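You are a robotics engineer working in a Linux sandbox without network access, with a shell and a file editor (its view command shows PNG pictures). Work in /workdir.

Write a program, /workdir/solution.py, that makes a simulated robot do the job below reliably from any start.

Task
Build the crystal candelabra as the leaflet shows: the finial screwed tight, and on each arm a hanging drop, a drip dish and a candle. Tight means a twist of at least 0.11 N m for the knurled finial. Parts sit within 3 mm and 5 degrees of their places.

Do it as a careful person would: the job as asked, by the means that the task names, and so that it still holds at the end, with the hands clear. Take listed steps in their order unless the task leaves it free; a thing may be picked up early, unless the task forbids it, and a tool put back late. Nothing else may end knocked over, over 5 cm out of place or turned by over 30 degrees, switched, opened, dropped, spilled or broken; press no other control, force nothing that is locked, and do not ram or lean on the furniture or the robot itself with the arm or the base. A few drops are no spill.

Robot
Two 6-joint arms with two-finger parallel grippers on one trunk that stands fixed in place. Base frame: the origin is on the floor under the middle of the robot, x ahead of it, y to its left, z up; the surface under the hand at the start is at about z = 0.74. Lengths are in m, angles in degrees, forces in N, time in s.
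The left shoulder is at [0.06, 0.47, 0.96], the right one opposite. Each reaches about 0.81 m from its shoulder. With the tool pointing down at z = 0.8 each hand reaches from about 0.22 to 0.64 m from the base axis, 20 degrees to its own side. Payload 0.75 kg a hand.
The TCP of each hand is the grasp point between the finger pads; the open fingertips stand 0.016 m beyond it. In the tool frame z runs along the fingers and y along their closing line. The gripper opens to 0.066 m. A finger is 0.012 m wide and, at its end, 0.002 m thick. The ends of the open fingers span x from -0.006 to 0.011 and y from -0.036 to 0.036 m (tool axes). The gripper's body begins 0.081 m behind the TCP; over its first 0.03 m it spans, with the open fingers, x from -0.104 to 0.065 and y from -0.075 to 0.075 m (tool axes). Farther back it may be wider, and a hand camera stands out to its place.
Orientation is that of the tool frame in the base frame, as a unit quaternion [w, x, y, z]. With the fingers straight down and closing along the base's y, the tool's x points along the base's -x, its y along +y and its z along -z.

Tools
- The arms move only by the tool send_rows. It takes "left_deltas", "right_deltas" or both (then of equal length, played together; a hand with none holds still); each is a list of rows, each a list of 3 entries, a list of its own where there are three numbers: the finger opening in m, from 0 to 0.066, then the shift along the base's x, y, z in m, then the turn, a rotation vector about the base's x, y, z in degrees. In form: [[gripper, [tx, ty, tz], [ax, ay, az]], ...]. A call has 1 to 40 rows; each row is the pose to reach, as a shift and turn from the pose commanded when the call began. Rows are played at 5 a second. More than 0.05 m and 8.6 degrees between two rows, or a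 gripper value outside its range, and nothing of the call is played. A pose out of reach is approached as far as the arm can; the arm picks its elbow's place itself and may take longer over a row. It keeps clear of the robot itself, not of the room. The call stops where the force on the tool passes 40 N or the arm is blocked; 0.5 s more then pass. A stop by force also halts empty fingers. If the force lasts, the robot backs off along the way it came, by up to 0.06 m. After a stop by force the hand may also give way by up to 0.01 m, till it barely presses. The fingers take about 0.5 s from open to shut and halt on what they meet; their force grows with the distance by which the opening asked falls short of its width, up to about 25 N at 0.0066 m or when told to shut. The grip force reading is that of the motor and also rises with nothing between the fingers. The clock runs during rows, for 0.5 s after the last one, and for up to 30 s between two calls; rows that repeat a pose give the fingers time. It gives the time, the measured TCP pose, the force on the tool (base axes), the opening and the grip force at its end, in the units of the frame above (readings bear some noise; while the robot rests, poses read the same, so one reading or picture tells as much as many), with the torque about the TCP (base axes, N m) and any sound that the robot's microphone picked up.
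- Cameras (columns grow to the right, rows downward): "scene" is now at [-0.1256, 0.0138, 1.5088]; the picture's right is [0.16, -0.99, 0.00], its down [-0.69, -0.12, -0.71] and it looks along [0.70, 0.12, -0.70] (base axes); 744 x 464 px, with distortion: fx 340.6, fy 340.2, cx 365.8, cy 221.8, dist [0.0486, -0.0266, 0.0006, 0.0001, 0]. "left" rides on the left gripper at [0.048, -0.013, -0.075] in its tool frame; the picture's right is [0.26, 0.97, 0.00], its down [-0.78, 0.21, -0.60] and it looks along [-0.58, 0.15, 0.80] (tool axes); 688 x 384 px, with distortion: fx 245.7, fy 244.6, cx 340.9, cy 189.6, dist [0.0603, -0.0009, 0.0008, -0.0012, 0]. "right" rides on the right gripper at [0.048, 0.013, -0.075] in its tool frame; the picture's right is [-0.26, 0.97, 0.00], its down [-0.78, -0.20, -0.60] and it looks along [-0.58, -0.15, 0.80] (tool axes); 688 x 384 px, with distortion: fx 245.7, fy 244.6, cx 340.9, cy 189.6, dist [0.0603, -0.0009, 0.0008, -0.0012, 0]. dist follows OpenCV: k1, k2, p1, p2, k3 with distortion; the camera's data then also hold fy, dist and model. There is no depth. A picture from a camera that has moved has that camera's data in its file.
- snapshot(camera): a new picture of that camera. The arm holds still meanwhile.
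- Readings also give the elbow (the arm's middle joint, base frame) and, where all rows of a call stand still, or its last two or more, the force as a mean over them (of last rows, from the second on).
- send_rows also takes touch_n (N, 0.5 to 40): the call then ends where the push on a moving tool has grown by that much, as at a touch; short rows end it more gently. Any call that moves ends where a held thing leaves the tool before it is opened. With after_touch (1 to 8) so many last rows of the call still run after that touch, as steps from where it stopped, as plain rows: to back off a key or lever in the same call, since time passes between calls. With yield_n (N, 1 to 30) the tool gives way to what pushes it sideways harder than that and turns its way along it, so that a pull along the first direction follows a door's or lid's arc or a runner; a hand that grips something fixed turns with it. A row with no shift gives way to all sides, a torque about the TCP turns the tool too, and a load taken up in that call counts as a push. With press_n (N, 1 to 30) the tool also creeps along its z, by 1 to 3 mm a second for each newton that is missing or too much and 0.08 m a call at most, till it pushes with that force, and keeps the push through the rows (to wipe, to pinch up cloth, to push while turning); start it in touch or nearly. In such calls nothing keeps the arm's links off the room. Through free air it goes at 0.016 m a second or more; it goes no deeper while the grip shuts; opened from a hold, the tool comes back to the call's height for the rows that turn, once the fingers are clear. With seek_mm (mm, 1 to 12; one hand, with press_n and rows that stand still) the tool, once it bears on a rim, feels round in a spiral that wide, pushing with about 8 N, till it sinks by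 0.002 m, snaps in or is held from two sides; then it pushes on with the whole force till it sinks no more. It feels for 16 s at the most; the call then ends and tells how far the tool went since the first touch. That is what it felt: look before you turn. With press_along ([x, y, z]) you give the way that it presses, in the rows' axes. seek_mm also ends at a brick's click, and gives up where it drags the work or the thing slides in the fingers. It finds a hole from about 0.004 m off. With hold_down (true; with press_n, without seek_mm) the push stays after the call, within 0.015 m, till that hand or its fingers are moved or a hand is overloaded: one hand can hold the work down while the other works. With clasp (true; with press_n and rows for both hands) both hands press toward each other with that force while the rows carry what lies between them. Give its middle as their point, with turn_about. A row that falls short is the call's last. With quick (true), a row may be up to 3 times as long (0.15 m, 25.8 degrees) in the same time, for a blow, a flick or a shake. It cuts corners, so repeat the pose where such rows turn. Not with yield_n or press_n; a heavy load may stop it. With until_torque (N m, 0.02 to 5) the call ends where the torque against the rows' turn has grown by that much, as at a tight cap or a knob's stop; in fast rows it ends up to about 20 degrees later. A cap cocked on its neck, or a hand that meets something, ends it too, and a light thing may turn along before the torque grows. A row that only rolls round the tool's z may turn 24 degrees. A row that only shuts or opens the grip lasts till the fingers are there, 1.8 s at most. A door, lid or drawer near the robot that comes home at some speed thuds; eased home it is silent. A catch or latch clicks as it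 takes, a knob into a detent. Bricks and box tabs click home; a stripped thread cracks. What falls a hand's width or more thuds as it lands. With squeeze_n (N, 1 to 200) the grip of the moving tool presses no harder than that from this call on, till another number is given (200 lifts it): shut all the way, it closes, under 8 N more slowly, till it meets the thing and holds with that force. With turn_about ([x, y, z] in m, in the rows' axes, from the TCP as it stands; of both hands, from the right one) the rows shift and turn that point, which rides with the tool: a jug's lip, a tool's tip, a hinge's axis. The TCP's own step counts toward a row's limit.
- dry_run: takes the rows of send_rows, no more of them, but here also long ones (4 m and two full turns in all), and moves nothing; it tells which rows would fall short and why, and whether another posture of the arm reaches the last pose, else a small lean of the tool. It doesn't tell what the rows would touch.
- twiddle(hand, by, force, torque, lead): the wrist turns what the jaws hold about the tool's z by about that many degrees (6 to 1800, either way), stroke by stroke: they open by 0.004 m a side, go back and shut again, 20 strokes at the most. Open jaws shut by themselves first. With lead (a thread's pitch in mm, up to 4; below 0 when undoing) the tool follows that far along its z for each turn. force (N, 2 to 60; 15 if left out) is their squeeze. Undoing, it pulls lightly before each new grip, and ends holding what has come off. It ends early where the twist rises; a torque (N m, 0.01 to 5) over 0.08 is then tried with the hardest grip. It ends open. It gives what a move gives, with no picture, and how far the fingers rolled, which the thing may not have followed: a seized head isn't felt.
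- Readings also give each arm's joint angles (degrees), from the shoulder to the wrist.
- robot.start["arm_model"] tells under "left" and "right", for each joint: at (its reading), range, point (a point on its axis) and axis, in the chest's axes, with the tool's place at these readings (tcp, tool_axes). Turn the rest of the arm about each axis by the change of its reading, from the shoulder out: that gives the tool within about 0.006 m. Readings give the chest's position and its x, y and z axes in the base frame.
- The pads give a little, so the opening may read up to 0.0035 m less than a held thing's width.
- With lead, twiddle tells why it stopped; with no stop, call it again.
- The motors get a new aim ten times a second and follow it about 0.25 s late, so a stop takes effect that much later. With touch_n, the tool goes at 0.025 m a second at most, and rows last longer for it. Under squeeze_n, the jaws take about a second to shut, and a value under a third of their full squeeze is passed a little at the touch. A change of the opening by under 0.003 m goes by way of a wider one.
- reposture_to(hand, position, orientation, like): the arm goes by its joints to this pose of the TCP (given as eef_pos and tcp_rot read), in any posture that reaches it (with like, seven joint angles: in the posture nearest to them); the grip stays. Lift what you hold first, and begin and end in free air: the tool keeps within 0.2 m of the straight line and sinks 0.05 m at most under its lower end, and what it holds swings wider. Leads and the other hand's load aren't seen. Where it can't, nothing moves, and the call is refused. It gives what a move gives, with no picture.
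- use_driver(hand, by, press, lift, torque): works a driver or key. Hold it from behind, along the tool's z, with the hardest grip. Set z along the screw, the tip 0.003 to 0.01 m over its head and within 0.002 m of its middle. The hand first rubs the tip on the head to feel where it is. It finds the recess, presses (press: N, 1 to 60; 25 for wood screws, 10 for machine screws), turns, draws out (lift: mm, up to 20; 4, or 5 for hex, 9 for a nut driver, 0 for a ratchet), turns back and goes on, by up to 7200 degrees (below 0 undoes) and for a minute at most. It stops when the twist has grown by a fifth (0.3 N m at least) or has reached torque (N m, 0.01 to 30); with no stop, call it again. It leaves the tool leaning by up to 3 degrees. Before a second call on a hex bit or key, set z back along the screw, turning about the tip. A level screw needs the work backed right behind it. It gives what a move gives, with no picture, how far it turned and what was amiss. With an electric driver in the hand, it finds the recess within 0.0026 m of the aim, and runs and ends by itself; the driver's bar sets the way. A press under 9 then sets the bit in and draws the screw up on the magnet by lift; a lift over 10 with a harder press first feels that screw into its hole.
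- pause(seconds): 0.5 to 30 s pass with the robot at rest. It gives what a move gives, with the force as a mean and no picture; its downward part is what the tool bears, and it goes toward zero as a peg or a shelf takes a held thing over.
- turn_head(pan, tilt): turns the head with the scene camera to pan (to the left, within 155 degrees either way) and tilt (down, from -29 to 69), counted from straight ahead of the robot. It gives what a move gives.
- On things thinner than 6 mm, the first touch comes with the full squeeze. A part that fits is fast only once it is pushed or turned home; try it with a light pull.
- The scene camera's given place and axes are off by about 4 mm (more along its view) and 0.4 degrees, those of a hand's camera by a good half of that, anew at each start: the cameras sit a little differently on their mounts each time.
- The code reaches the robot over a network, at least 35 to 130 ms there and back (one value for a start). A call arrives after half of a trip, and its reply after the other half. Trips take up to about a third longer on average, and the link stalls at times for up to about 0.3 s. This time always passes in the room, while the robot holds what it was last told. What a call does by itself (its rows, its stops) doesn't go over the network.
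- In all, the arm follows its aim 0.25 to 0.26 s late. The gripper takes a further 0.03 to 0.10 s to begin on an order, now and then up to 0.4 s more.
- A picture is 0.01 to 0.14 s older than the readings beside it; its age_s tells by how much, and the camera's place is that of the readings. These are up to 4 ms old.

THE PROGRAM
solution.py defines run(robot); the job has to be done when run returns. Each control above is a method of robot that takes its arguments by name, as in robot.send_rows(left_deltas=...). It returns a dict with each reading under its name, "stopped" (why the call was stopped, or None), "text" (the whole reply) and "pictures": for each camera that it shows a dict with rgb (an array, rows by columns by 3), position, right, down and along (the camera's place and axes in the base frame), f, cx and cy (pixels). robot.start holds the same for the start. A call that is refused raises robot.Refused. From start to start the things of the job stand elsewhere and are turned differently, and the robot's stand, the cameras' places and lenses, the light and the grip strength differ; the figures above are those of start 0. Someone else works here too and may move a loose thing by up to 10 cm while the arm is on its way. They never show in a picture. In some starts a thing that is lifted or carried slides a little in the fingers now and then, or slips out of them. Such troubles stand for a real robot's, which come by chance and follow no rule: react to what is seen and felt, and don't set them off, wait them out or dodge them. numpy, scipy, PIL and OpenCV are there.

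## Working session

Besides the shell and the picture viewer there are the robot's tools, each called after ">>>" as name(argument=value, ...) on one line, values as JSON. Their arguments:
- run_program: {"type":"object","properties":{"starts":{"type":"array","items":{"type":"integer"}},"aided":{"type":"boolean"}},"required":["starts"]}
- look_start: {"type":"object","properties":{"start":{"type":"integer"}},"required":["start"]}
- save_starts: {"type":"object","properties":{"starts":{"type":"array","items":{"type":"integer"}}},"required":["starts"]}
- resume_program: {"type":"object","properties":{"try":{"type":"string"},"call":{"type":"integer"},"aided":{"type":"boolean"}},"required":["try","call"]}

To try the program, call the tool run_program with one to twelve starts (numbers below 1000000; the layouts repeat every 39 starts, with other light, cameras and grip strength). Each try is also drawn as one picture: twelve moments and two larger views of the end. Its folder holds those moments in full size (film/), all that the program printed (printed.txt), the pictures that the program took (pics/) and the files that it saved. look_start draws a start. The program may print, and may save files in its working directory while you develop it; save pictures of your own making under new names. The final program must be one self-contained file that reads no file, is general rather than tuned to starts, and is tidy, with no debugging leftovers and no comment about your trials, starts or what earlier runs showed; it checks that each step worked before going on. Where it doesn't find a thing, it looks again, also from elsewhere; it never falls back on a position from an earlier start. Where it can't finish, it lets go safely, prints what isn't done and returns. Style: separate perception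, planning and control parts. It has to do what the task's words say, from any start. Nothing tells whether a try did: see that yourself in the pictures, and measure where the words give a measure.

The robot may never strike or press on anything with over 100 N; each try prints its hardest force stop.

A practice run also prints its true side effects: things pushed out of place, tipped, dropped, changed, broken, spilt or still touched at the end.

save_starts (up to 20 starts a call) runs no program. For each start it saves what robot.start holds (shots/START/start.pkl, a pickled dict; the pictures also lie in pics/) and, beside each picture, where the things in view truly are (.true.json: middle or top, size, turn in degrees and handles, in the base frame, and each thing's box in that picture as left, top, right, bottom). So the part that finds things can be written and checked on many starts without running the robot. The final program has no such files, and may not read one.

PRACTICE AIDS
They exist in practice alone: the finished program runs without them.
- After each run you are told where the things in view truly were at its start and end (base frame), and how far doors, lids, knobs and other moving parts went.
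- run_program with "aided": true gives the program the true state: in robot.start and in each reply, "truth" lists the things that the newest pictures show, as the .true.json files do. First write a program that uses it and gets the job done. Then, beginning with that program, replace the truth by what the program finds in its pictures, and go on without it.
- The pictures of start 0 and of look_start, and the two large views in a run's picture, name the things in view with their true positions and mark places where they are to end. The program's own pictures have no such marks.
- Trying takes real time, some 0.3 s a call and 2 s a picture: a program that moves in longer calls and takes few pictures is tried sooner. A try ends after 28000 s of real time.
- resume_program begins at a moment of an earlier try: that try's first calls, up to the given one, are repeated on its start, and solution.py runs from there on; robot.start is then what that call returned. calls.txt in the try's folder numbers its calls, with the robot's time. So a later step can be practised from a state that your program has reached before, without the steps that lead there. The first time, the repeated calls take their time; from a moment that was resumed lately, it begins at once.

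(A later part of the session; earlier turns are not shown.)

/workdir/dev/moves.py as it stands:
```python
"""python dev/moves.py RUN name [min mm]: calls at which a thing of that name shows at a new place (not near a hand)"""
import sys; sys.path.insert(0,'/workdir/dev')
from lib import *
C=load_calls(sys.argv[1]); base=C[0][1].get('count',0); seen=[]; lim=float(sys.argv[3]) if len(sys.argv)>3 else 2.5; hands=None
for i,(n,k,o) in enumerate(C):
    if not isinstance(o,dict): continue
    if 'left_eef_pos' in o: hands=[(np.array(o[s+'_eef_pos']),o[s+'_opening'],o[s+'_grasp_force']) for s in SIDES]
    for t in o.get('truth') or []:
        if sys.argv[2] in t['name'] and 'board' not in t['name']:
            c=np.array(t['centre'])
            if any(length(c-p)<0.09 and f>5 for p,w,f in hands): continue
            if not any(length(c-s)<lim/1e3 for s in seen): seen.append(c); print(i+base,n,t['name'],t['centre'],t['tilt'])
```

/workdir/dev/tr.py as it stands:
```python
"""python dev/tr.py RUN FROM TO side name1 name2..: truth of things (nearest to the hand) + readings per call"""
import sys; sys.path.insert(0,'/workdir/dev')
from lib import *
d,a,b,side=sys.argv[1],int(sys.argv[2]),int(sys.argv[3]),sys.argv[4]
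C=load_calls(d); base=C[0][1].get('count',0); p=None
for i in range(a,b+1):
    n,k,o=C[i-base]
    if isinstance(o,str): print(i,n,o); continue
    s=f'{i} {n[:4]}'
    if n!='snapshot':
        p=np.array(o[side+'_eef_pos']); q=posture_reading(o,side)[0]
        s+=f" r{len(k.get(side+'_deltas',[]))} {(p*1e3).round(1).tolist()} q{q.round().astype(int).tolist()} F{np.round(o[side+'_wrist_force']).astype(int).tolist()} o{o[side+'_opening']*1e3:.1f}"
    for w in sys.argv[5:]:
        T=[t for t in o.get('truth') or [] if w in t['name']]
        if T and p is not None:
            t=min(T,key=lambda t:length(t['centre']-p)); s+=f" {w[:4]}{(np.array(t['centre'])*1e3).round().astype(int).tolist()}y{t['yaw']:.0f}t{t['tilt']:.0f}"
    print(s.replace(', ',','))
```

```bash
cd /workdir; export OMP_NUM_THREADS=1 OPENBLAS_NUM_THREADS=1; awk -F'[][]' '$2>=673 && $2<=691' runs/023_start9/log.txt | cut -c1-200; python dev/tr.py 023_start9 678 690 left drop stand; sed -n 135,330p src/50_planning.py
```

```text
[673]   look left stan10:61 arm11:97 drop13:91(0.6,0) arm18:85
[674]   look right AB9:67 stan10:73 fini24:84(1.9,0) colu20:74 arm18:78 drop13:96(2.7,2)
[674]   WATCH drop13  offset [12.7, -0.1, 6.9] depth 2.7 tilt [0.1, -0.2, 0.0]
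[674] > insert left drop13 cpu159
[675]   press err [1.9, -0.2, -0.3] 0.4deg F [4.0, 2.7, 0.1]
[676]   look left stan10:67 arm11:98 drop13:88(0.4,0) arm18:96
[677]   look right AB9:66 !stan10:69/c50/s0/n55 fini24:87(1.8,0) colu20:74 arm18:80 drop13:98(1.3,2)
[677]   WATCH drop13  offset [-0.8, -1.5, 5.8] depth 16.2 tilt [-0.1, -0.1, 0.0]
[677] > hang left drop13 cpu160
[678]   press err [0.9, -0.1, -0.6] 0.2deg F [-3.9, 2.1, 3.8]
[679]   look left stan10:63 arm11:91 drop13:91(0.5,1) arm18:93
[680]   look right AB9:69 !stan10:65/c50/s0/n55 fini24:92(1.9,0) colu20:74 arm18:80 drop13:92(2.9,3)
[680]   WATCH drop13  offset [-0.4, -0.8, -0.6] depth 15.8 tilt [-0.1, -0.1, 0.0]
[680] > leave left drop13 cpu160
[682]   grip 34.7 -> 34.4 0.0
[683]   slide err [0.1, 0.0, -0.2] 0.1deg F [5.1, -0.1, -2.4]
[684]   look left stan10:69(1.1,0) arm18:85 arm11:100 drop12:100(1.7,0) arm19:77 drop13:87(3.2,1)
[685]   look right arm18:77 AB9:70 !stan10:62/c42/s0/n55 fini24:84(1.6,0) colu20:74 drop13:98(1.7,2)
[685]   seated? drop13 [-0.4, -0.6, -0.9] lean 0.3 misses 0 True
[685] checkpoint
[685] > find_stand_again stan10 cpu161
[686]   look scene CB8:91 AB9:95 !arm18:0/c0/s0/n110 !arm11:0/c0/s0/n90 dish23:97(7.4,0) dish22:82 dish21:90(6.3,0) cand16:89(1.3,0) cand17:77 !arm19:29/c4/s0/n28 cand15:96(1.7,0) drop14:93
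[691]   look scene CB8:96(1.4,0) AB9:93 !arm18:0/c0/s0/n171 !arm19:13/c0/s1/n164 !arm11:0/c0/s0/n109 !stan10:7/c0/s1/n103 dish23:97(7.4,0) dish22:84(1.8,0) dish21:92(6.8,0) !colu20:0/c0/s0/n33 cand16:
[691]   look scene CB8:96(1.2,0) AB9:95 arm19:81(5.4,1) arm18:85(1.6,0) stan10:83(1.7,0) arm11:82(2.6,0) dish23:97(7.5,0) dish22:86(1.8,0) dish21:92(6.7,0) colu20:100 fini24:87(4.6,0) cand16:89(1.2,0)
[691] stand at [390.7, 121.7] goal [390.7, 121.7]
[691] checkpoint
[691] > take ['drop14']  cpu165
678 send r8 [344.4,269.3,829.9] q[9,34,110,51,80,-148] F[-4,2,4] o16.5 drop[356,266,848]y35t2 stan[394,122,857]y-105t0
679 snap drop[356,266,848]y35t2 stan[394,122,857]y-105t0
680 snap drop[356,266,848]y35t2 stan[394,122,857]y-105t0
681 send r1 [344.4,269.2,829.8] q[9,34,110,51,80,-148] F[-4,2,1] o16.5 drop[356,266,848]y35t2 stan[394,122,857]y-105t0
682 send r2 [344.6,269.2,829.9] q[9,34,110,51,80,-147] F[-5,1,0] o34.4 drop[356,266,847]y35t2 stan[394,122,857]y-105t0
683 send r8 [369.2,306.6,852.2] q[3,34,105,46,87,-145] F[5,0,-2] o34.4 drop[356,266,847]y35t2 stan[394,122,857]y-105t0
684 snap drop[356,266,847]y35t2 stan[394,122,857]y-105t0
685 snap drop[356,266,847]y35t2 stan[394,122,857]y-105t0
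686 snap drop[356,266,847]y35t2 stan[394,122,857]y-105t0
687 send r30 [260.4,479.1,1100.3] q[-1,-36,115,-1,92,8] F[8,-1,5] o34.4 drop[356,266,847]y35t2 stan[394,122,857]y-105t0
688 send r3 [260.3,480.0,1100.0] q[-1,-36,115,-1,91,9] F[-1,1,-2] o34.4 drop[356,266,847]y35t2 stan[394,122,857]y-105t0
689 send r0 [260.6,479.9,1100.7] q[-1,-36,115,-1,91,9] F[1,0,0] o34.4 drop[311,339,763]y-162t90 stan[394,121,857]y-105t0
690 send r0 [260.7,479.9,1100.8] q[-1,-36,115,-1,91,9] F[0,0,-1] o34.4 drop[311,339,763]y-162t90 stan[394,121,857]y-105t0

class Room:
    """Free space: off the table, the leaflet and the robot's mounts, and not far outside the area between robot and work."""
    CORNER, STEP, SHAPE = np.array([-0.3, -1.0]), 0.01, (130, 200)

    def __init__(self):
        self.area, self.inside, self.floor = np.zeros(self.SHAPE, np.uint8), None, TABLE
        self.leaflet = pose(10 * X)

    def cover(self, points):
        points = np.r_[points, [shoulder(side) for side in SIDES]]
        cells = np.rint((points[:, :2] - self.CORNER) / self.STEP).astype(np.int32)
        cv2.fillConvexPoly(self.area, cv2.convexHull(cells[:, ::-1].copy()), 1)
        self.inside = self.STEP * (ndimage.distance_transform_edt(self.area) - ndimage.distance_transform_edt(1 - self.area))

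    def distance(self, points):
        x, y, z = points.T
        cells = np.clip(np.rint((points[:, :2] - self.CORNER) / self.STEP).astype(int), 0, np.array(self.SHAPE) - 1)
        zone = self.inside[cells[:, 0], cells[:, 1]] + np.minimum(0.04 + 0.5 * (z - TABLE), 0.12)
        platform = np.maximum(x - PLATFORM_EDGE, z - PLATFORM_TOP)
        mounts = np.maximum(np.hypot(x - 0.06, np.abs(y) - 0.47) - 0.11, z - 1.0)
        behind, across, up = apply(inverse(self.leaflet), points).T
        leaflet = np.max([-behind, np.abs(across) - LEAFLET_HALF, up - LEAFLET_HEIGHT], axis=0) - 0.008
        return np.min([z - self.floor, zone, platform, mounts, leaflet], axis=0)


class Planner:
    """Chooses grasps and collision-free ways in the world as it is believed to be."""

    def __init__(self, world, room):
        self.world, self.room, self.failures = world, room, []
        self.site, self.random = None, np.random.default_rng(0)  # the site is where the stand is to be

    def loose(self, *kinds):
        return [body for body in self.world.all(*kinds) if body.parent is None]

    def solids(self, limb=None, skip=()):
        return [(body.kind, body.frame) for body in self.world.bodies if body not in skip and body.root is not limb]

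    @staticmethod
    def gaps(centres, radii, solids, room=None):
        """For each set of spheres, the least gap to the solids and the room; wide gaps are not told exactly."""
        points, radii = centres.reshape(-1, 3), np.broadcast_to(radii, centres.shape[:-1]).ravel()
        gaps = np.full(len(points), 0.03) if room is None else room.distance(points) - radii
        low, high, squares = points.min(0), points.max(0), (points ** 2).sum(1)
        for kind, frame in solids:
            middle, reach = apply(frame, kind.mesh.middle), kind.mesh.radius + 0.03 + radii.max()
            if (middle > low - reach).all() and (middle < high + reach).all():
                near = np.flatnonzero(squares - 2 * points @ middle + middle @ middle < reach ** 2)
                gaps[near] = np.minimum(gaps[near], kind.distance(apply(inverse(frame), points[near])) - radii[near])
        return gaps.reshape(centres.shape[:-1]).min(-1)

    def arm_gaps(self, limb, joints, opening, solids):
        """The arm's least gap to the room, the solids and its own forearm, for an array of postures."""
        centres, radii = limb.spheres(joints, opening)
        own = np.linalg.norm(centres[..., -7:-3, :] - centres[..., -11:-10, :], axis=-1).min(-1) - 0.066
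        return np.minimum(self.gaps(centres, radii, solids, self.room), np.where(own > 0, 1, own))

    def travel_gaps(self, limb, joints, opening):
        """The least gap of the arm and its load to everything, the other arm included."""
        solids, held = self.solids(limb), self.world.held_by(limb)
        gaps = self.arm_gaps(limb, joints, opening, solids)
        centres, radii = limb.spheres(joints, opening)
        if held is not None:
            load = apply(limb.linkage(joints)[0] @ held.local, held.kind.shell)
            gaps = np.minimum(gaps, self.gaps(load, 0.002, solids, self.room))
            centres, radii = np.concatenate([centres, load[:, ::3]], 1), np.r_[radii, np.full(load[:, ::3].shape[1], 0.008)]
        other = self.other(limb)
        return np.minimum(gaps, sphere_gaps(centres, radii, *other.spheres(other.joints, other.opening)))

    def other(self, limb):
        return next(other for other in self.world.limbs.values() if other is not limb)

    def way_out(self, limb, joints, opening, random):
        """Postures that lead in small steps from a narrow place into the open."""
        trail, gap = [joints], self.travel_gaps(limb, joints[None], opening)[0]
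        while gap < 0.028 and len(trail) < 14:
            tool = limb.linkage(trail[-1])[0]
            steps = np.c_[0.009 * unit(random.normal(size=(60, 3)) + 0.5 * Z), 0.02 * random.normal(size=(60, 3))]
            steps = np.r_[steps, [np.r_[0.009 * way, 0, 0, 0] for way in (Z, -tool[:3, 2])]]
            options, room = limb.joints_for(np.array([nudged(tool, step) for step in steps]))
            gaps = np.where(room > min(joint_room(joints), 0) - 1, self.travel_gaps(limb, options, opening), -1)
            best = np.argmax(np.minimum(gaps, 0.03) + 0.2 * steps[:, :3] @ unit(Z - tool[:3, 2]))
            if gaps[best] < gap - 0.0015:
                break
            gap = gaps[best]
            trail.append(options[best])
        return np.array(trail)

    def posts(self, limb, goal, opening):
        """Free postures for a way to be strung from: start, goal, the ends of ways out of both, those ways, and detours."""
        start, random = limb.joints, self.random
        trails = [self.way_out(limb, end, opening, random) for end in (start, goal)]
        shares = np.r_[np.zeros(40), np.ones(40), random.uniform(size=60)][:, None]
        rise, fold = random.uniform(2, 36, len(shares)), random.uniform(-0.5, 1.5, len(shares))
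        detours = np.c_[0 * rise, -rise, fold * rise, 0 * rise, (1 - fold) * rise, 0 * rise]
        detours += random.normal(size=detours.shape) * [0.25, 0, 0, 0.4, 0.5, 0.3] * rise[:, None]
        detours = np.clip(start + shares * (goal - start) + detours, JOINT_LOW + 2, JOINT_HIGH - 2)
        hubs = np.array([start, goal] + [trail[-1] for trail in trails])
        tools = limb.linkage(hubs)[0][:, None]
        ways = np.r_[[Z], turns_about(2, np.arange(0, 360, 60)) @ (0.9, 0, 0.45)]
        exits = [exit for far in (0.04, 0.11) for exit in (shifted(tools, far * ways), backed(tools, far))]
        exits, room = limb.joints_for(np.concatenate(exits, 1).reshape(-1, 4, 4))
        others = np.r_[exits[room > 0], detours]
        return np.concatenate([hubs, *[trail[1:-1] for trail in trails], others[self.travel_gaps(limb, others, opening) > 0.012]])

    def route(self, limb, goal, opening):
        """Postures that lead to the goal with room to spare, or None. Near its ends a way may be as narrow as they are."""
        posts = self.posts(limb, goal, opening)
        gaps, ends = self.travel_gaps(limb, posts, opening), limb.spheres(posts[:2], opening)[0][:, [0, -11]]
        if gaps[1] < -0.003:
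            return None
        lengths = np.linalg.norm((posts[:, None] - posts) * [9, 9, 6, 3, 3, 1.5], axis=-1) * MM + 0.04
        linked = lengths <= np.sort(lengths, axis=1)[:, :10].max(1, keepdims=True)
        linked[:4, :4] = linked[:4, gaps > 0.028] = True

        @cache
        def clearance(a, b):
            joints = np.linspace(posts[a], posts[b], 2 + int(lengths[a, b] / 0.012))
            gone = np.linalg.norm(limb.spheres(joints, opening)[0][:, None, [0, -11]] - ends, axis=-1).max(-1)
            return self.travel_gaps(limb, joints, opening), gone

        def clear(a, b, margin, growth):
            found, gone = clearance(min(a, b), max(a, b))
            return (found >= np.minimum((np.minimum(gaps - 0.002, 0.6 * gaps)[:2] + growth * gone).min(1), margin)).all()

        for margin, growth in ((0.025, 0.15), (0.015, 0.08), (0.009, 0.03)):
            graph = lengths * (linked | linked.T)
            while True:
                before = dijkstra(graph, indices=1, return_predecessors=True)[1]
                if before[0] < 0:
                    break
                path = [0]
                while path[-1] != 1:
                    path.append(before[path[-1]])
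                blocked = [(a, b) for a, b in zip(path, path[1:]) if not clear(a, b, margin, growth)]
                if not blocked:
                    return posts[path[1:]]
                for a, b in blocked:
                    graph[a, b] = graph[b, a] = 0
        return None

    def rate(self, limb, grasps, stages, solids):
        """The cost of each grasp at each of its tool frames; these are the first of the stages that the hand must pass."""
        tools = stages[0]
        joints, room = limb.joints_for(np.array(stages))
        swing = np.abs(joints - joints[0]).max((0, -1))
        room = np.where(swing < 45, room.min(0), -1)
        gaps = np.full(room.shape, -1.0)
        openings = np.array([grasp.opening for grasp in grasps])[:, None]
        for opening in np.unique(openings):
            chosen = np.argwhere((room > 1) & (openings == opening))
            gaps[tuple(chosen.T)] = 1
            for stage in joints:
                if len(chosen):
                    which = tuple(chosen.T)
                    gaps[which] = np.minimum(gaps[which], self.arm_gaps(limb, stage[which], opening, solids))
                    chosen = chosen[gaps[which] > 0.001]
        costs = (np.array([grasp.cost for grasp in grasps])[:, None] + 3 * shortfall(gaps, 0.012) ** 2
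                 + 2 * shortfall(room, 14) ** 2 + swing / 40 + 0.4 * (1 + tools[..., 2, 2]) + 0.6 * np.maximum(tools[..., 2, 0], 0))
        return np.where(gaps > 0.001, costs, np.inf)

    @staticmethod
    def cheapest(limb, grasps, costs, tools, seat=None):
        """For each grasp, the best of its tool frames."""
        return [Choice(row.min(), limb, grasp, frames[row.argmin()], seat) for grasp, row, frames in zip(grasps, costs, tools)]

    def pickings(self, limb, body, solids):
        """For each grasp of the body's kind, the best way to take the body up with it."""
        grasps = body.kind.grasps
        tools = gripping(body.kind, body.frame, grasps)
        stages = [tools, backed(tools, 0.025), backed(tools, STANDOFF), shifted(tools, LIFT * Z)]
        return self.cheapest(limb, grasps, self.rate(limb, grasps, stages, solids), tools)

    def tight_pickings(self, limb, body, solids):
        """The same for a narrow place: less wide open, a little askew, and coming in from behind or from above."""
        grasps = [replace(grasp, spare=0.011) for grasp in body.kind.grasps]
        tools = (gripping(body.kind, body.frame, grasps)[:, :, None] @ slants(20)).reshape(len(grasps), -1, 4, 4)
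        axes = np.array([grasp.axis for grasp in grasps]) @ body.frame[:3, :3].T
        askew = 1 + 8 * np.abs(tools[..., :3, 1] @ axes[..., None])[..., 0]
        solids = solids + [(body.kind, body.frame)]
        behind, above = (self.cheapest(limb, grasps, askew + self.rate(limb, grasps, stages, solids), tools) for stages in (
            [backed(tools, far) for far in (0, 0.012, 0.03, STANDOFF)] + [shifted(tools, LIFT * Z)],
            [shifted(tools, far * Z) for far in (0, 0.012, 0.03, STANDOFF)]))
        return [a if a.cost <= b.cost else replace(b, way=-b.tool[2, :3]) for a, b in zip(behind, above)]

    def placings(self, limb, kind, grasps, seats, solids):
        """For each grasp, the best way to put a part held so onto one of the seats."""
        options, camera = [], inverse(self.world.cameras[limb.side].local)
        tips = apply(camera @ inverse(np.array([grasp.frame for grasp in grasps])), TIPS[kind][None])[:, 0]
        unseen = ramp((np.abs(tips[:, :2]) / np.maximum(tips[:, 2:], MM) / [1.4, 0.78]).max(1), 0.6, 1)
        extra = (np.array([grasp.handicap for grasp in grasps]) + 1.2 * unseen)[:, None]
        for seat in seats:
            tools = gripping(kind, seat.frame, grasps)
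            stages = [backed(tools, far) for far in (0, 0.02, 0.05)] + [
                shifted(tools, seat.frame[:3, :3] @ offset) for offset in (short_of(kind, WAITING), WAYS_IN[kind].mean(0))]
```

```bash
cd /workdir; sed -n 330,642p src/50_planning.py; sed -n 1,54p src/50_planning.py
```

```text
                shifted(tools, seat.frame[:3, :3] @ offset) for offset in (short_of(kind, WAITING), WAYS_IN[kind].mean(0))]
            cramped = self.room.distance(apply(seat.frame @ pose(short_of(kind, WAITING)), kind.shell)).min() < 0.002
            costs = self.rate(limb, grasps, stages, solids) + extra + (np.inf if cramped else seat.penalty)
            options.append(self.cheapest(limb, grasps, costs, tools, seat))
        return [min(row, key=lambda choice: choice.cost) for row in zip(*options)]

    def deliveries(self, limb, body, grasp, seats):
        """The ways to put the held part onto each of the seats, the cheapest first."""
        held, solids = replace(grasp, frame=inverse(body.local), cost=0, spare=SPARE), self.solids(limb)
        choices = [self.placings(limb, body.kind, [held], [seat], solids)[0] for seat in seats]
        return sorted([choice for choice in choices if np.isfinite(choice.cost)], key=lambda choice: choice.cost)

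    def worth(self, kind, seats, solids, passes=2):
        """For each limb and grasp, the cost still to come once the part is held so, with up to so many hand-overs."""
        direct = {limb: np.array([choice.cost for choice in self.placings(limb, kind, kind.grasps, seats, solids)])
                  for limb in self.world.limbs.values()}

        def by_handover(later):
            chosen = np.r_[np.argsort(later)[:20], np.argsort(later)[20:120:4]]
            return HANDOVER_COST + kind.costs + np.min([np.where(kind.partners(k), later[k], np.inf) for k in chosen], axis=0)
        worth = direct
        for _ in range(passes):
            worth = {limb: np.minimum(direct[limb], by_handover(worth[self.other(limb)])) for limb in direct}
        return worth

    def picks(self, bodies, solids, worth=None):
        """Ways to take up one of these loose parts, as (choice, body), the cheapest first; worth tells what each leads to."""
        options = []
        for method in (self.pickings, self.tight_pickings):
            for body, limb in itertools.product(bodies, self.world.limbs.values()):
                others = [solid for solid in solids if solid[1] is not body.local]
                for choice, later in zip(method(limb, body, others), worth[limb] if worth else body.kind.costs):
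                    if np.isfinite(choice.cost):
                        choice.cost += min(later, RELAY_COST) + self.grudge(choice, body)
                        options.append((choice, body))
            if min_cost(options) < RELAY_COST + 2 * bool(worth) - 2:
                break
        return sorted(options, key=lambda option: option[0].cost)

    def best_picks(self, bodies, seats):
        """Ways to take up one of these loose parts for one of the seats, if any."""
        solids = self.solids(skip=bodies if len(bodies) == 1 else ())
        return self.picks(bodies, self.solids(), seats and self.worth(bodies[0].kind, seats, solids))

    def hindrances(self, cost, targets):
        """The loose parts near the targets that are better moved aside; cost(solids) rates the move that they hinder."""
        apart = lambda body: min(length(body.middle - target.middle) for target in targets)
        skip = sorted([body for body in self.loose(*PARTS) if body not in targets and apart(body) < 0.24], key=apart, reverse=True)
        now = cost(self.solids())
        best = cost(self.solids(skip=skip)) if now > CLEARING_COST + 3 else now
        if not best + CLEARING_COST < now:
            return []
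        for body in list(skip):
            without = cost(self.solids(skip=[other for other in skip if other is not body]))
            if without < best + CLEARING_COST:
                skip.remove(body)
                best = without
        return skip

    def hindering(self, bodies):
        """The loose parts to be moved aside before one of these can be taken up."""
        return self.hindrances(lambda solids: min_cost(self.picks(bodies, solids)), bodies)

    def later_solids(self, kind):
        """The boards, and as much of the candelabra as will be there when this kind of part has its turn."""
        return ([(body.kind, body.frame) for body in self.world.all(ARM_BOARD, CANDLE_BOARD)]
                + [solid for solid in finished(self.site) if solid[0] not in PARTS[PARTS.index(kind) + (kind.count > 1):]])

    def overshadowed(self):
        """The loose parts that can be taken up now, and will be much harder to get at beside the candelabra."""
        def worsens(body):
            later = min_cost(self.picks([body], self.later_solids(body.kind)))
            return later > RELAY_COST and min_cost(self.picks([body], self.solids())) < min(later - 3, 1.5 * RELAY_COST)
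        return [body for body in self.loose(*PARTS) if length((body.middle - self.site[:3, 3])[:2]) < 0.32 and worsens(body)]

    def grudge(self, choice, body):
        """A cost for each earlier failure with much the same tool frame on this kind of part."""
        return sum(1.5 for kind, tool in self.failures if kind is body.kind and length(tool[:3, 3] - choice.tool[:3, 3]) < 0.02
                   and tool[:3, 2] @ choice.tool[:3, 2] > 0.95 and abs(tool[:3, 1] @ choice.tool[:3, 1]) > 0.9)

    def mendings(self, seat):
        """Ways to grip the part on a seat so as to work it in again, as (choice, part), the cheapest first."""
        kind, solids = seat.kind, [(body.kind, body.frame) for body in self.world.bodies if body is not seat.part]
        choices = [choice for limb in self.world.limbs.values()
                   for choice in self.placings(limb, kind, kind.grasps, [replace(seat, local=seat.part.local)], solids)]
        for choice in choices:
            choice.cost += self.grudge(choice, seat.part)
        return [(choice, seat.part) for choice in sorted(choices, key=lambda choice: choice.cost) if np.isfinite(choice.cost)]

    def outlook(self, frame):
        """How hard the hardest seats would be to reach with the stand at this frame."""
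        stand = Body(STAND, frame)
        solids = [(body.kind, body.frame) for body in self.world.all(ARM_BOARD, CANDLE_BOARD, CANDLE)]
        solids += [(STAND, frame), (COLUMN, frame @ SEATS[COLUMN])]
        if self.gaps(apply(frame @ np.array(SOCKETS), ARM.shell), 0, solids[:-2]).min() < 0.02:
            return np.inf

        def cost(kind, local):
            grasps = [SCREWING] if kind is FINIAL else kind.grasps
            return min(choice.cost for limb in self.world.limbs.values()
                       for choice in self.placings(limb, kind, grasps, [Seat(kind, stand, local)], solids))
        total = 3 * cost(FINIAL, SEATS[FINIAL])
        solids += [(ARM, frame @ socket) for socket in SOCKETS]
        return total + sum(cost(kind, socket @ SEATS[kind]) for kind in (DROP, DISH) for socket in SOCKETS)

    def in_the_way(self, stand, goal):
        """The loose parts that the stand would meet on its way to the goal."""
        track = np.linspace(stand.frame[:2, 3], goal[:2, 3], 12)[1:]
        return [body for body in self.loose(*PARTS) if length((goal - stand.frame)[:2, 3]) > 0
                and np.linalg.norm(apply(body.frame, body.kind.shell)[:, None, :2] - track, axis=-1).min() < FOOT + 0.006]

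    def stand_goal(self, stand):
        """Where the stand should be for all seats to be within easy reach."""
        here = self.outlook(stand.frame)
        if here < 9:
            return stand.frame
        boards = self.world.all(ARM_BOARD, CANDLE_BOARD)
        drops = apply(stand.frame @ np.array(SOCKETS) @ SEATS[DROP] @ pose(short_of(DROP, WAITING)), DROP.shell)
        front = max(FOOT + max(0.245, min(apply(board.frame, board.kind.mesh.vertices)[:, 0].min() for board in boards)),
                    PLATFORM_EDGE + 0.008 + stand.frame[0, 3] - drops[..., 0].min())
        shifts = np.array(list(itertools.product(np.arange(-0.27, 0.061, 0.01), np.arange(-0.15, 0.151, 0.015), [0])))
        places = stand.frame[:3, 3] + shifts
        tracks = stand.frame[:3, 3] + shifts[:, None] * np.linspace(0.25, 1, 7)[:, None]
        beside = np.min([np.linalg.norm(np.maximum(np.abs(apply(inverse(board.frame), tracks)[..., :2]) - BOARD_HALF, 0),
                                        axis=-1).min(1) for board in boards], axis=0) - FOOT
        reach = np.min([np.linalg.norm((places - shoulder(side))[:, :2], axis=1) for side in SIDES], axis=0)
        effort = 5 * np.linalg.norm(shifts, axis=1) + 3 * shortfall(beside, 0.025) + 20 * np.maximum(0.36 - places[:, 0], 0)
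        guess = effort + 80 * np.maximum(reach - 0.535, 0) + 25 * np.maximum(places[:, 0] - 0.36, 0)
        chosen = np.flatnonzero((beside > 0.008) & (places[:, 0] > front))
        options = [(here - 2.5, stand.frame)]
        for k in chosen[np.argsort(guess[chosen])][:40:4]:
            goal = shifted(stand.frame, shifts[k])
            options.append((self.outlook(goal) + effort[k] + 2 * len(self.in_the_way(stand, goal)), goal))
        return min(options, key=lambda option: option[0])[1]

    def stand_holds(self, stand, solids):
        """Ways to grip the stand's stem that last all the way to its site, as (choice, stand), the cheapest first."""
        shift, options = self.site[:3, 3] - stand.frame[:3, 3], []
        tools, solids = gripping(STAND, stand.frame, STAND.grasps), [solid for solid in solids if solid[0] is not STAND]
        stages = [tools, backed(tools, STANDOFF), shifted(tools, shift / 2), shifted(tools, shift + 0.03 * unit(shift)),
                  backed(shifted(tools, shift), STANDOFF)]
        for limb in self.world.limbs.values():
            for choice in self.cheapest(limb, STAND.grasps, self.rate(limb, STAND.grasps, stages, solids), tools):
                if np.isfinite(choice.cost):
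                    arm = limb.side, limb.joints_for(choice.tool)[0], PAD
                    lag = np.radians(strain(*arm, DRAG * unit(shift))) @ levers(*arm)
                    choice.cost += self.grudge(choice, stand) + (length(lag) / 0.04) ** 2
                    options.append((choice, stand))
        return sorted(options, key=lambda option: option[0].cost)

    def free_spots(self, body):
        """Level spots with room for the body, off the stand's way, and how crowded each is."""
        spots = np.array(list(itertools.product(np.arange(0.24, 0.66, 0.025), np.arange(-0.5, 0.51, 0.025), [0])))
        extent = 0.018 if body.kind in (CANDLE, COLUMN) else min(body.kind.mesh.radius, 0.035)
        patches = spots[:, None] + np.r_[[0 * X], turns_about(2, np.arange(0, 360, 30)) @ X * (extent + 0.006)]
        floors = self.world.floor(patches)
        spots[:, 2], patches[..., 2] = floors[:, 0], floors + 0.02
        beside = self.off_track(spots) - extent
        free = ((np.ptp(floors, axis=1) == 0) & self.world.on_the_table(patches).all(1) & (beside > FOOT + 0.02)
                & (self.gaps(patches, 0, self.solids(body.parent)) > 0.012))
        crowding = 3 * shortfall(beside, 0.22) + sum(
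            3 * shortfall(np.linalg.norm((spots - other.middle)[:, :2], axis=1), 0.2) ** 2 for other in self.loose(*PARTS))
        return spots[free], crowding[free]

    def off_track(self, points):
        """How far points are from the line between the stand and its site."""
        stand = self.world.all(STAND)[0].frame
        track = np.linspace(stand[:2, 3], (stand if self.site is None else self.site)[:2, 3], 12)
        return np.linalg.norm(points[:, None, :2] - track, axis=-1).min(1)

    def resting_places(self, limb, body, seats=()):
        """Ways to set the held body down where it is in nobody's way and is easy to take up again, the cheapest first.
        Where the hand cannot bring it to lie steadily, it is let go aslant, with its lowest point on the table."""
        aslant = (turns_about(2, np.arange(0, 360, 30))[:, None, None] @ turns_about(1, 180 - np.arange(0, 61, 20))[:, None]
                  @ turns_about(2, np.arange(0, 360, 90))).reshape(-1, 3, 3) @ body.local[:3, :3]
        heights = aslant[:, 2] @ body.kind.mesh.middle - (body.kind.mesh.vertices @ aslant[:, 2].T).min(0)
        return (self.rests(limb, body, seats, *body.kind.steady_turns)
                or self.rests(limb, body, seats, aslant, 5 + 150 * heights))

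    def rests(self, limb, body, seats, turns, doubts):
        kind, (spots, crowding) = body.kind, self.free_spots(body)
        if not len(spots):
            return []
        feet = turns @ kind.mesh.middle * [1, 1, 0] + np.outer((kind.mesh.vertices @ turns[:, 2].T).min(0) - 0.001, Z)
        frames = pose(spots[:, None] - feet, turns)
        tools, solids = frames @ inverse(body.local), self.solids(limb)
        grasps = [Grasp(None, limb.opening, cost) for cost in crowding]
        stages = [tools, backed(tools, 0.025), backed(tools, 0.05), shifted(tools, LIFT * Z)]
        costs = (self.rate(limb, grasps, stages, solids) + doubts).ravel()
        choices, worth = [], seats and self.worth(kind, seats, solids)
        later = self.later_solids(kind) + [(other.kind, other.frame) for other in self.loose(*PARTS)]
        for index in np.argsort(costs)[:min(np.isfinite(costs).sum(), 3000)]:
            frame, tool = frames.reshape(-1, 4, 4)[index], tools.reshape(-1, 4, 4)[index]
            points = apply(frame, kind.shell)
            if (all(length((tool - choice.tool)[:3, 3]) > 0.07 for choice in choices) and np.ptp(self.world.floor(points)) == 0
                    and self.world.on_the_table(points).all() and self.off_track(points).min() > FOOT + 0.015
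                    and self.gaps(points[None] + 0.012 * Z, 0, solids)[0] > 0.008):
                again = min(min_cost(self.picks([Body(kind, frame)], later, worth)), 20)
                choices.append(Choice(costs[index] + again, limb, None, tool))
                if len(choices) == 8:
                    break
        return sorted(choices, key=lambda choice: choice.cost)

    def handover(self, giver, body, worth):
        """The cheapest way to pass the held body on: the taker's choice and the giver's tool frame, or None."""
        taker, kind, held = self.other(giver), body.kind, inverse(body.local)
        mine = working_hand(giver.opening)
        mine = np.concatenate([np.c_[apply(backed(held, back), mine[:, :3]), mine[:, 3]] for back in (0, 0.03)])
        options, worth = [], np.minimum(worth, 2 * RELAY_COST + kind.costs)
        for index in np.argsort(worth):
            grasp = kind.grasps[index]
            tools, yours = kind.spins @ grasp.frame, working_hand(grasp.width)
            gaps = np.min([sphere_gaps(apply(backed(tools, back), yours[:, :3]), yours[:, 3], mine[:, :3], mine[:, 3])
                           for back in (0, 0.03)], axis=0)
            costs = worth[index] + 3 * shortfall(gaps, 0.014) ** 2 + 0.5 * (1 + tools[:, :3, 2] @ held[:3, 2])
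            options += [(costs[k], index, tools[k]) for k in np.argsort(costs)[:3] if gaps[k] > HAND_GAP]
            if len(options) > 80:
                break
        best = None
        for cost, index, tool in sorted(options, key=lambda option: option[0]):
            if best is not None and cost + 0.5 > best[0].cost:
                break
            extra, frame = self.meeting(giver, body, tool, kind.grasps[index])
            if np.isfinite(extra) and (best is None or cost + extra < best[0].cost):
                best = Choice(cost + extra, taker, kind.grasps[index], frame @ tool), frame @ held
        return best

    def meeting(self, giver, body, tool, grasp):
        """Where a part is best held out for the other hand, whose tool is given in the part's frame."""
        taker, held = self.other(giver), inverse(body.local)
        across = unit(held[:3, 2] - tool[:3, 2])
        toward = unit(shoulder(taker.side) - shoulder(giver.side))
        turns = (turns_about(2, np.array([-20, 0, 20]))[:, None, None] @ turns_about(0, np.array([-25, 0, 25]))[:, None]
                 @ turns_about(1, np.arange(0, 360, 30)) @ aligning(across, toward)).reshape(-1, 3, 3)
        spots = np.array(list(itertools.product((0.36, 0.45), (-0.2, -0.1, 0, 0.1, 0.2), (0.93, 1.02, 1.12))))
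        frames = pose(spots[:, None] - turns @ body.kind.mesh.middle, turns).reshape(-1, 4, 4)
        hands = [(giver, held, giver.opening + SPARE), (taker, tool, grasp.opening)]
        solved = [limb.joints_for(np.array([frames @ local, backed(frames @ local, STANDOFF)])) for limb, local, _ in hands]
        room = np.min([np.where(np.abs(joints[1] - joints[0]).max(1) < 35, room.min(0), -1) for joints, room in solved], axis=0)
        costs = 2 * shortfall(room, 20) ** 2 + 2 * (frames[:, 2, 3] - 0.9)
        costs += np.abs(solved[0][0][0] - giver.joints).max(1) / 400 + self.random.uniform(0, 0.15, len(costs))
        chosen = np.argsort(np.where(room > 3, costs, np.inf))[:min(150, (room > 3).sum())]
        if not len(chosen):
            return np.inf, None
        solids = self.solids(giver)
        gaps = np.min([self.arm_gaps(limb, joints[:, chosen], opening, solids).min(0)
                       for (limb, _, opening), (joints, _) in zip(hands, solved)]
                      + [self.gaps(apply(frames[chosen], body.kind.shell), 0, solids, self.room)], axis=0)
        costs = np.where(gaps > 0.02, costs[chosen], np.inf)
        return costs.min(), frames[chosen[costs.argmin()]]

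    def screwings(self, finial):
        """For each hand that can, a way to grip the finial from above with the wrist in its middle; the best first."""
        options, tools = [], gripping(FINIAL, finial.frame, [SCREWING])
        for limb in self.world.limbs.values():
            costs = self.rate(limb, [SCREWING], [tools, backed(tools, 0.05)], self.solids(skip=[finial]))
            options += self.cheapest(limb, [SCREWING], costs + np.abs(limb.joints_for(tools)[0][..., 5]) / 100, tools)
        return sorted([choice for choice in options if np.isfinite(choice.cost)], key=lambda choice: choice.cost)

    def roll_range(self, limb, skip):
        """How far the wrist can roll either way, from its middle, without the hand meeting anything."""
        rolls = np.arange(10, 131, 10)
        joints = np.tile(limb.joints, (2, len(rolls), 1))
        joints[..., 5] = [rolls, -rolls]
        free = (self.arm_gaps(limb, joints, 0.045, self.solids(skip=skip)) > 0.008).all(0)
        return max(10 * np.cumprod(free).sum() - 10, 40)

    def viewpoints(self, limb, point, distances, dislike, busy=np.zeros((0, 4))):
        """Free postures from which the hand's camera sees the point, the best first. dislike(eyes) rates places for the
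        camera, and the busy spheres are kept clear of."""
        mount = self.world.cameras[limb.side].local
        grids = np.meshgrid(np.arange(10, 101, 15), np.arange(0, 360, 20), np.arange(0, 360, 45), distances)
        leans, turns, rolls, distances = (grid.ravel() for grid in grids)
        turn = turns_about(2, turns) @ turns_about(1, 180 - leans) @ turns_about(2, rolls)
        sight = unit(mount[:3, 2] - 0.35 * mount[:3, 1])  # the picture's upper half is free of the fingers
        eyes = point - distances[:, None] * (turn @ sight)
        joints, room = limb.joints_for(pose(eyes - turn @ mount[:3, 3], turn))
        costs = shortfall(room, 15) + np.abs((joints - limb.joints) * [1, 1, 1, 0.5, 0.5, 0.3]).max(1) / 100 + 8 * distances
        eyes, joints, costs = eyes[room > 3], joints[room > 3], costs[room > 3]
        if not len(joints):
            return joints
        lines = point + (eyes[:, None] - point) * np.linspace(0.25, 0.9, 12)[:, None]
        costs += dislike(eyes) + 2.5 * shortfall(self.gaps(lines, 0, self.solids(limb)), 0.015)
        joints = joints[np.argsort(costs)[:400]]
        free = self.travel_gaps(limb, joints, WIDE_OPEN) > 0.025
        if len(busy):
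            free &= sphere_gaps(*limb.spheres(joints, WIDE_OPEN), busy[:, :3], busy[:, 3]) > 0.04
        return joints[free]

    def lookouts(self, limb, point, distance, sights):
        """Viewpoints that look down on the point, and not along the earlier sights."""
        def dislike(eyes):
            ways = unit(point - eyes)
            return 3 * np.maximum(ways[:, 2] + 0.8, 0) + sum(4 * ramp(ways @ sight, 0.75, 1) for sight in sights)
        return self.viewpoints(limb, point, [distance, 1.3 * distance], dislike)

    def side_views(self, worker, placing):
        """Viewpoints for the free hand that show a part's way into its seat from the side, past the working hand."""
        kind, hover = placing.body.kind, placing.tool(short_of(placing.body.kind, 0))
        seated = placing.tool(np.zeros(3))
        tools = np.array([hover, placing.tool(short_of(kind, WAITING)), (hover + seated) / 2, seated, backed(seated, 0.05)])
        centres, radii = worker.spheres(worker.joints_for(tools)[0], worker.opening + 0.006)
        hands = [np.c_[each, radii] for each in centres]
        loads = [np.insert(apply(tool @ placing.body.local, kind.shell[::4]), 3, 0, axis=1) for tool in tools]
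        marks = kind.core[np.argsort(np.linalg.norm(kind.core - TIPS[kind], axis=1))[:40:4]]
        marks, point = apply(hover @ placing.body.local, marks), apply(hover, placing.tip)
        own = unit(point - apply(hover, self.world.cameras[worker.side].local[:3, 3]))

        def dislike(eyes):
            ways = unit(point - eyes)
            return (3 * (ways @ placing.way) ** 2 + 2 * (ways[:, 2] + 0.4) ** 2 + 3 * ramp(np.abs(ways @ own), 0.5, 1)
                    + 5 * screened(eyes, marks, hands[0]).mean(1))
        return self.viewpoints(self.other(worker), point, [0.17, 0.22, 0.28, 0.35], dislike, np.concatenate(hands + loads))


# ======================================================================================================================
# Planning
# ======================================================================================================================

STANDOFF = 0.06  # how far behind a grasp the hand waits and looks
LIFT = 0.05
HANDOVER_COST, RELAY_COST, CLEARING_COST = 2.5, 8, 5  # of changing grasp in the air or by way of the table; of moving a part aside
DRAG = 25  # N, about what it takes to slide the stand


def backed(tools, distance, way=Z):
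    """Tool frames drawn back against a way that is given in their own axes."""
    return shifted(tools, -distance * tools[..., :3, :3] @ way)


def gripping(kind, frame, grasps):
    """The tool frames of each grasp at each spin of a part at this frame."""
    return frame @ kind.spins @ np.array([grasp.frame for grasp in grasps])[:, None]


def slants(count):
    """Small departures from a grasp, as frames in the tool's own, which the shutting fingers make up for."""
    steps = np.random.default_rng(0).uniform(-1, 1, (count, 6)) * [0.002, 0.001, 0.002, 0.16, 0.14, 0.16]
    return np.array([shifted(turned_about(np.eye(4), rotation(step[3:]), PAD), step[:3]) for step in steps])


def shortfall(value, wanted):
    """Nothing where the value is as wanted, and up to 1 as it falls to zero."""
    return np.clip(1 - value / wanted, 0, 1)


def min_cost(options):
    return min([choice.cost for choice, _ in options], default=np.inf)


@dataclass
class Choice:
    cost: float
    limb: Limb
    grasp: Grasp
    tool: np.ndarray  # where the tool is when it grips or lets go
    seat: object = None
    way: np.ndarray = field(default_factory=lambda: Z)  # in which the hand comes in, in its own axes

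    @property
    def standoff(self):
        return backed(self.tool, STANDOFF, self.way)


@dataclass(eq=False)
class Seat:
    """A place for a part on the stand or on an arm."""
```

```bash
cd /workdir; export OMP_NUM_THREADS=1 OPENBLAS_NUM_THREADS=1; grep -E "^\[[0-9]+\] (>|SETBACK|  seated|  found|  recons|  no route|  WATCH)" runs/023_start3/log.txt | awk -F'[][]' '$2>=470' | cut -c1-150 | uniq | head -50;  python dev/moves.py 023_start3 drop; echo; grep -E "^\[[0-9]+\] (>|SETBACK|  seated|  found|  recons|  no route)" runs/023_start51/log.txt | awk -F'[][]' '$2>=478' | grep -v "insert\|leave" | cut -c1-150 | uniq | head -40
```

```text
[471]   WATCH drop14  offset [12.8, 1.3, 5.5] depth 2.6 tilt [-0.2, 0.5, 0.0]
[471] > insert right drop14 cpu102
[474]   WATCH drop14  offset [-0.9, 0.9, 6.5] depth 16.3 tilt [0.2, 0.3, 0.0]
[474] > hang right drop14 cpu103
[477]   WATCH drop14  offset [-0.8, 0.7, 1.4] depth 16.2 tilt [-0.2, 3.8, 0.0]
[477] > leave right drop14 cpu103
[482]   seated? drop14 [-0.2, 0.6, -0.6] lean 0.5 misses 0 True
[482] > take ['drop15']  cpu104
[484] > close_in right drop15 <right c4.8 w15 h0.0 lean60 tool58 at[0.315, -0.257, 0.835]> cpu105
[492] > put right <right c4.2 w15 h0.0 lean53 tool53 at[0.564, 0.088, 0.891]> cpu106
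[496]   WATCH drop15  offset [29.3, -1.4, 9.8] depth -13.9 tilt [-6.4, -1.4, 0.0]
[499]   WATCH drop15  offset [19.3, 1.7, 8.7] depth -3.9 tilt [2.2, -0.4, 0.0]
[503]   WATCH drop15  offset [11.1, 0.1, 4.0] depth 4.3 tilt [3.4, 1.4, 0.0]
[503] > insert right drop15 cpu109
[506]   WATCH drop15  offset [-0.7, -0.4, 8.3] depth 16.1 tilt [-0.0, -0.0, 0.0]
[506] > hang right drop15 cpu109
[509]   WATCH drop15  offset [-0.6, -1.2, -1.3] depth 16.0 tilt [9.5, 0.7, 0.0]
[509] SETBACK the right arm cannot reach along the line
[511] > set_down right <rest c16.6 at[0.507, 0.04, 0.787]> cpu119
[518] SETBACK the right arm cannot reach along the line
[520] > examine drop15 cpu120
[520] > inspect     drop15 cpu120
[529]   reconsider drop15 False []
[529] SETBACK the drop is not where it seemed to be
[529] > hunt  cpu124
[531] > inspect     cpu124
[538]   found drop25 [0.552, 0.06, 0.749] tilt91 s0.88 c0.87 n129
[538] > examine drop25 cpu131
[538] > inspect     drop25 cpu131
[545]   reconsider drop25 True ['w2.49 m0.93 tilt90', 'w2.44 m0.92 tilt90', 'w2.35 m0.90 tilt90', 'w0.43 m0.49 tilt92']
[545] > take ['drop25']  cpu135
[545] SETBACK no arm finds a free way there
[545] > take ['drop25']  cpu137
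[545] SETBACK no arm finds a free way there
[545] > take ['drop25']  cpu139
[545] SETBACK no arm finds a free way there
[545] > take ['drop25']  cpu141
[545] SETBACK no arm finds a free way there
[545] > take ['drop25']  cpu143
[545] SETBACK no arm finds a free way there
[545] > take ['drop25']  cpu144
[545] SETBACK no arm finds a free way there
[545] > take ['drop25']  cpu146
[545] SETBACK no arm finds a free way there
[545] > take ['drop25']  cpu148
[545] SETBACK no arm finds a free way there
[545] > take ['drop25']  cpu150
[545] SETBACK no arm finds a free way there
[545] > take ['drop25']  cpu152
[545] SETBACK no arm finds a free way there
0 start crystal drop [0.319, -0.092, 0.794] 1
0 start crystal drop [0.315, -0.172, 0.794] 1
0 start crystal drop [0.309, -0.251, 0.794] 1
446 send_rows crystal drop [0.479, 0.341, 0.847] 2
479 send_rows crystal drop [0.31, 0.143, 0.847] 2
518 send_rows crystal drop [0.547, 0.059, 0.749] 90

[479]   seated? dish23 [0.4, -0.7, -0.2] lean 0.6 misses 0 True
[479] > take ['dish24', 'dish25']  cpu116
[482] > close_in right dish24 <right c4.1 w54 h0.0 lean30 tool33 at[0.593, -0.041, 0.761] TIGHT ABOVE> cpu117
[486] SETBACK the dish is no longer where it was
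[489] > hunt  cpu118
[491] > inspect     cpu118
[498]   found dish27 [0.571, 0.027, 0.748] tilt1 s0.69 c0.88 n554
[498] > examine dish27 cpu121
[498] > inspect     dish27 cpu121
[507]   reconsider dish27 True ['w1.23 m0.57 tilt3', 'w1.23 m0.57 tilt3', 'w1.21 m0.57 tilt2', 'w1.20 m0.57 tilt11', 'w1.10 m0.58 tilt179', 'w1.02 m0.
[507] > take ['cand19']  cpu125
[509] > close_in right cand19 <right c0.2 w20 h0.0 lean30 tool30 at[0.544, -0.327, 0.824]> cpu125
[516] > set_down right cpu126
[524] > take ['dish25', 'dish27']  cpu128
[525] > close_in right dish25 <right c2.2 w54 h0.0 lean30 tool30 at[0.603, -0.289, 0.774]> cpu128
[534] > put right <right c0.3 w54 h0.0 lean30 tool31 at[0.317, 0.126, 0.909]> cpu129
[555]   seated? dish25 [-0.1, 0.9, 0.0] lean 0.3 misses 0 True
[555] > take ['dish27']  cpu138
[555] SETBACK no arm finds a free way there
[555] > take ['dish27']  cpu139
[555] SETBACK no arm finds a free way there
[555] > take ['dish27']  cpu139
[555] SETBACK no arm finds a free way there
[555] > take ['dish27']  cpu140
[555] SETBACK no arm finds a free way there
[555] > take ['dish27']  cpu141
[555] SETBACK no arm finds a free way there
[555] > take ['dish27']  cpu142
[555] SETBACK no arm finds a free way there
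[555] > take ['dish27']  cpu143
[555] SETBACK no arm finds a free way there
[555] > take ['dish27']  cpu144
[555] SETBACK no arm finds a free way there
[555] > take ['dish27']  cpu144
[555] SETBACK no arm finds a free way there
[555] > take ['dish27']  cpu145
[555] SETBACK no arm finds a free way there
[555] > take ['dish27']  cpu146
[555] SETBACK no arm finds a free way there
[555] > take ['dish27']  cpu147
```

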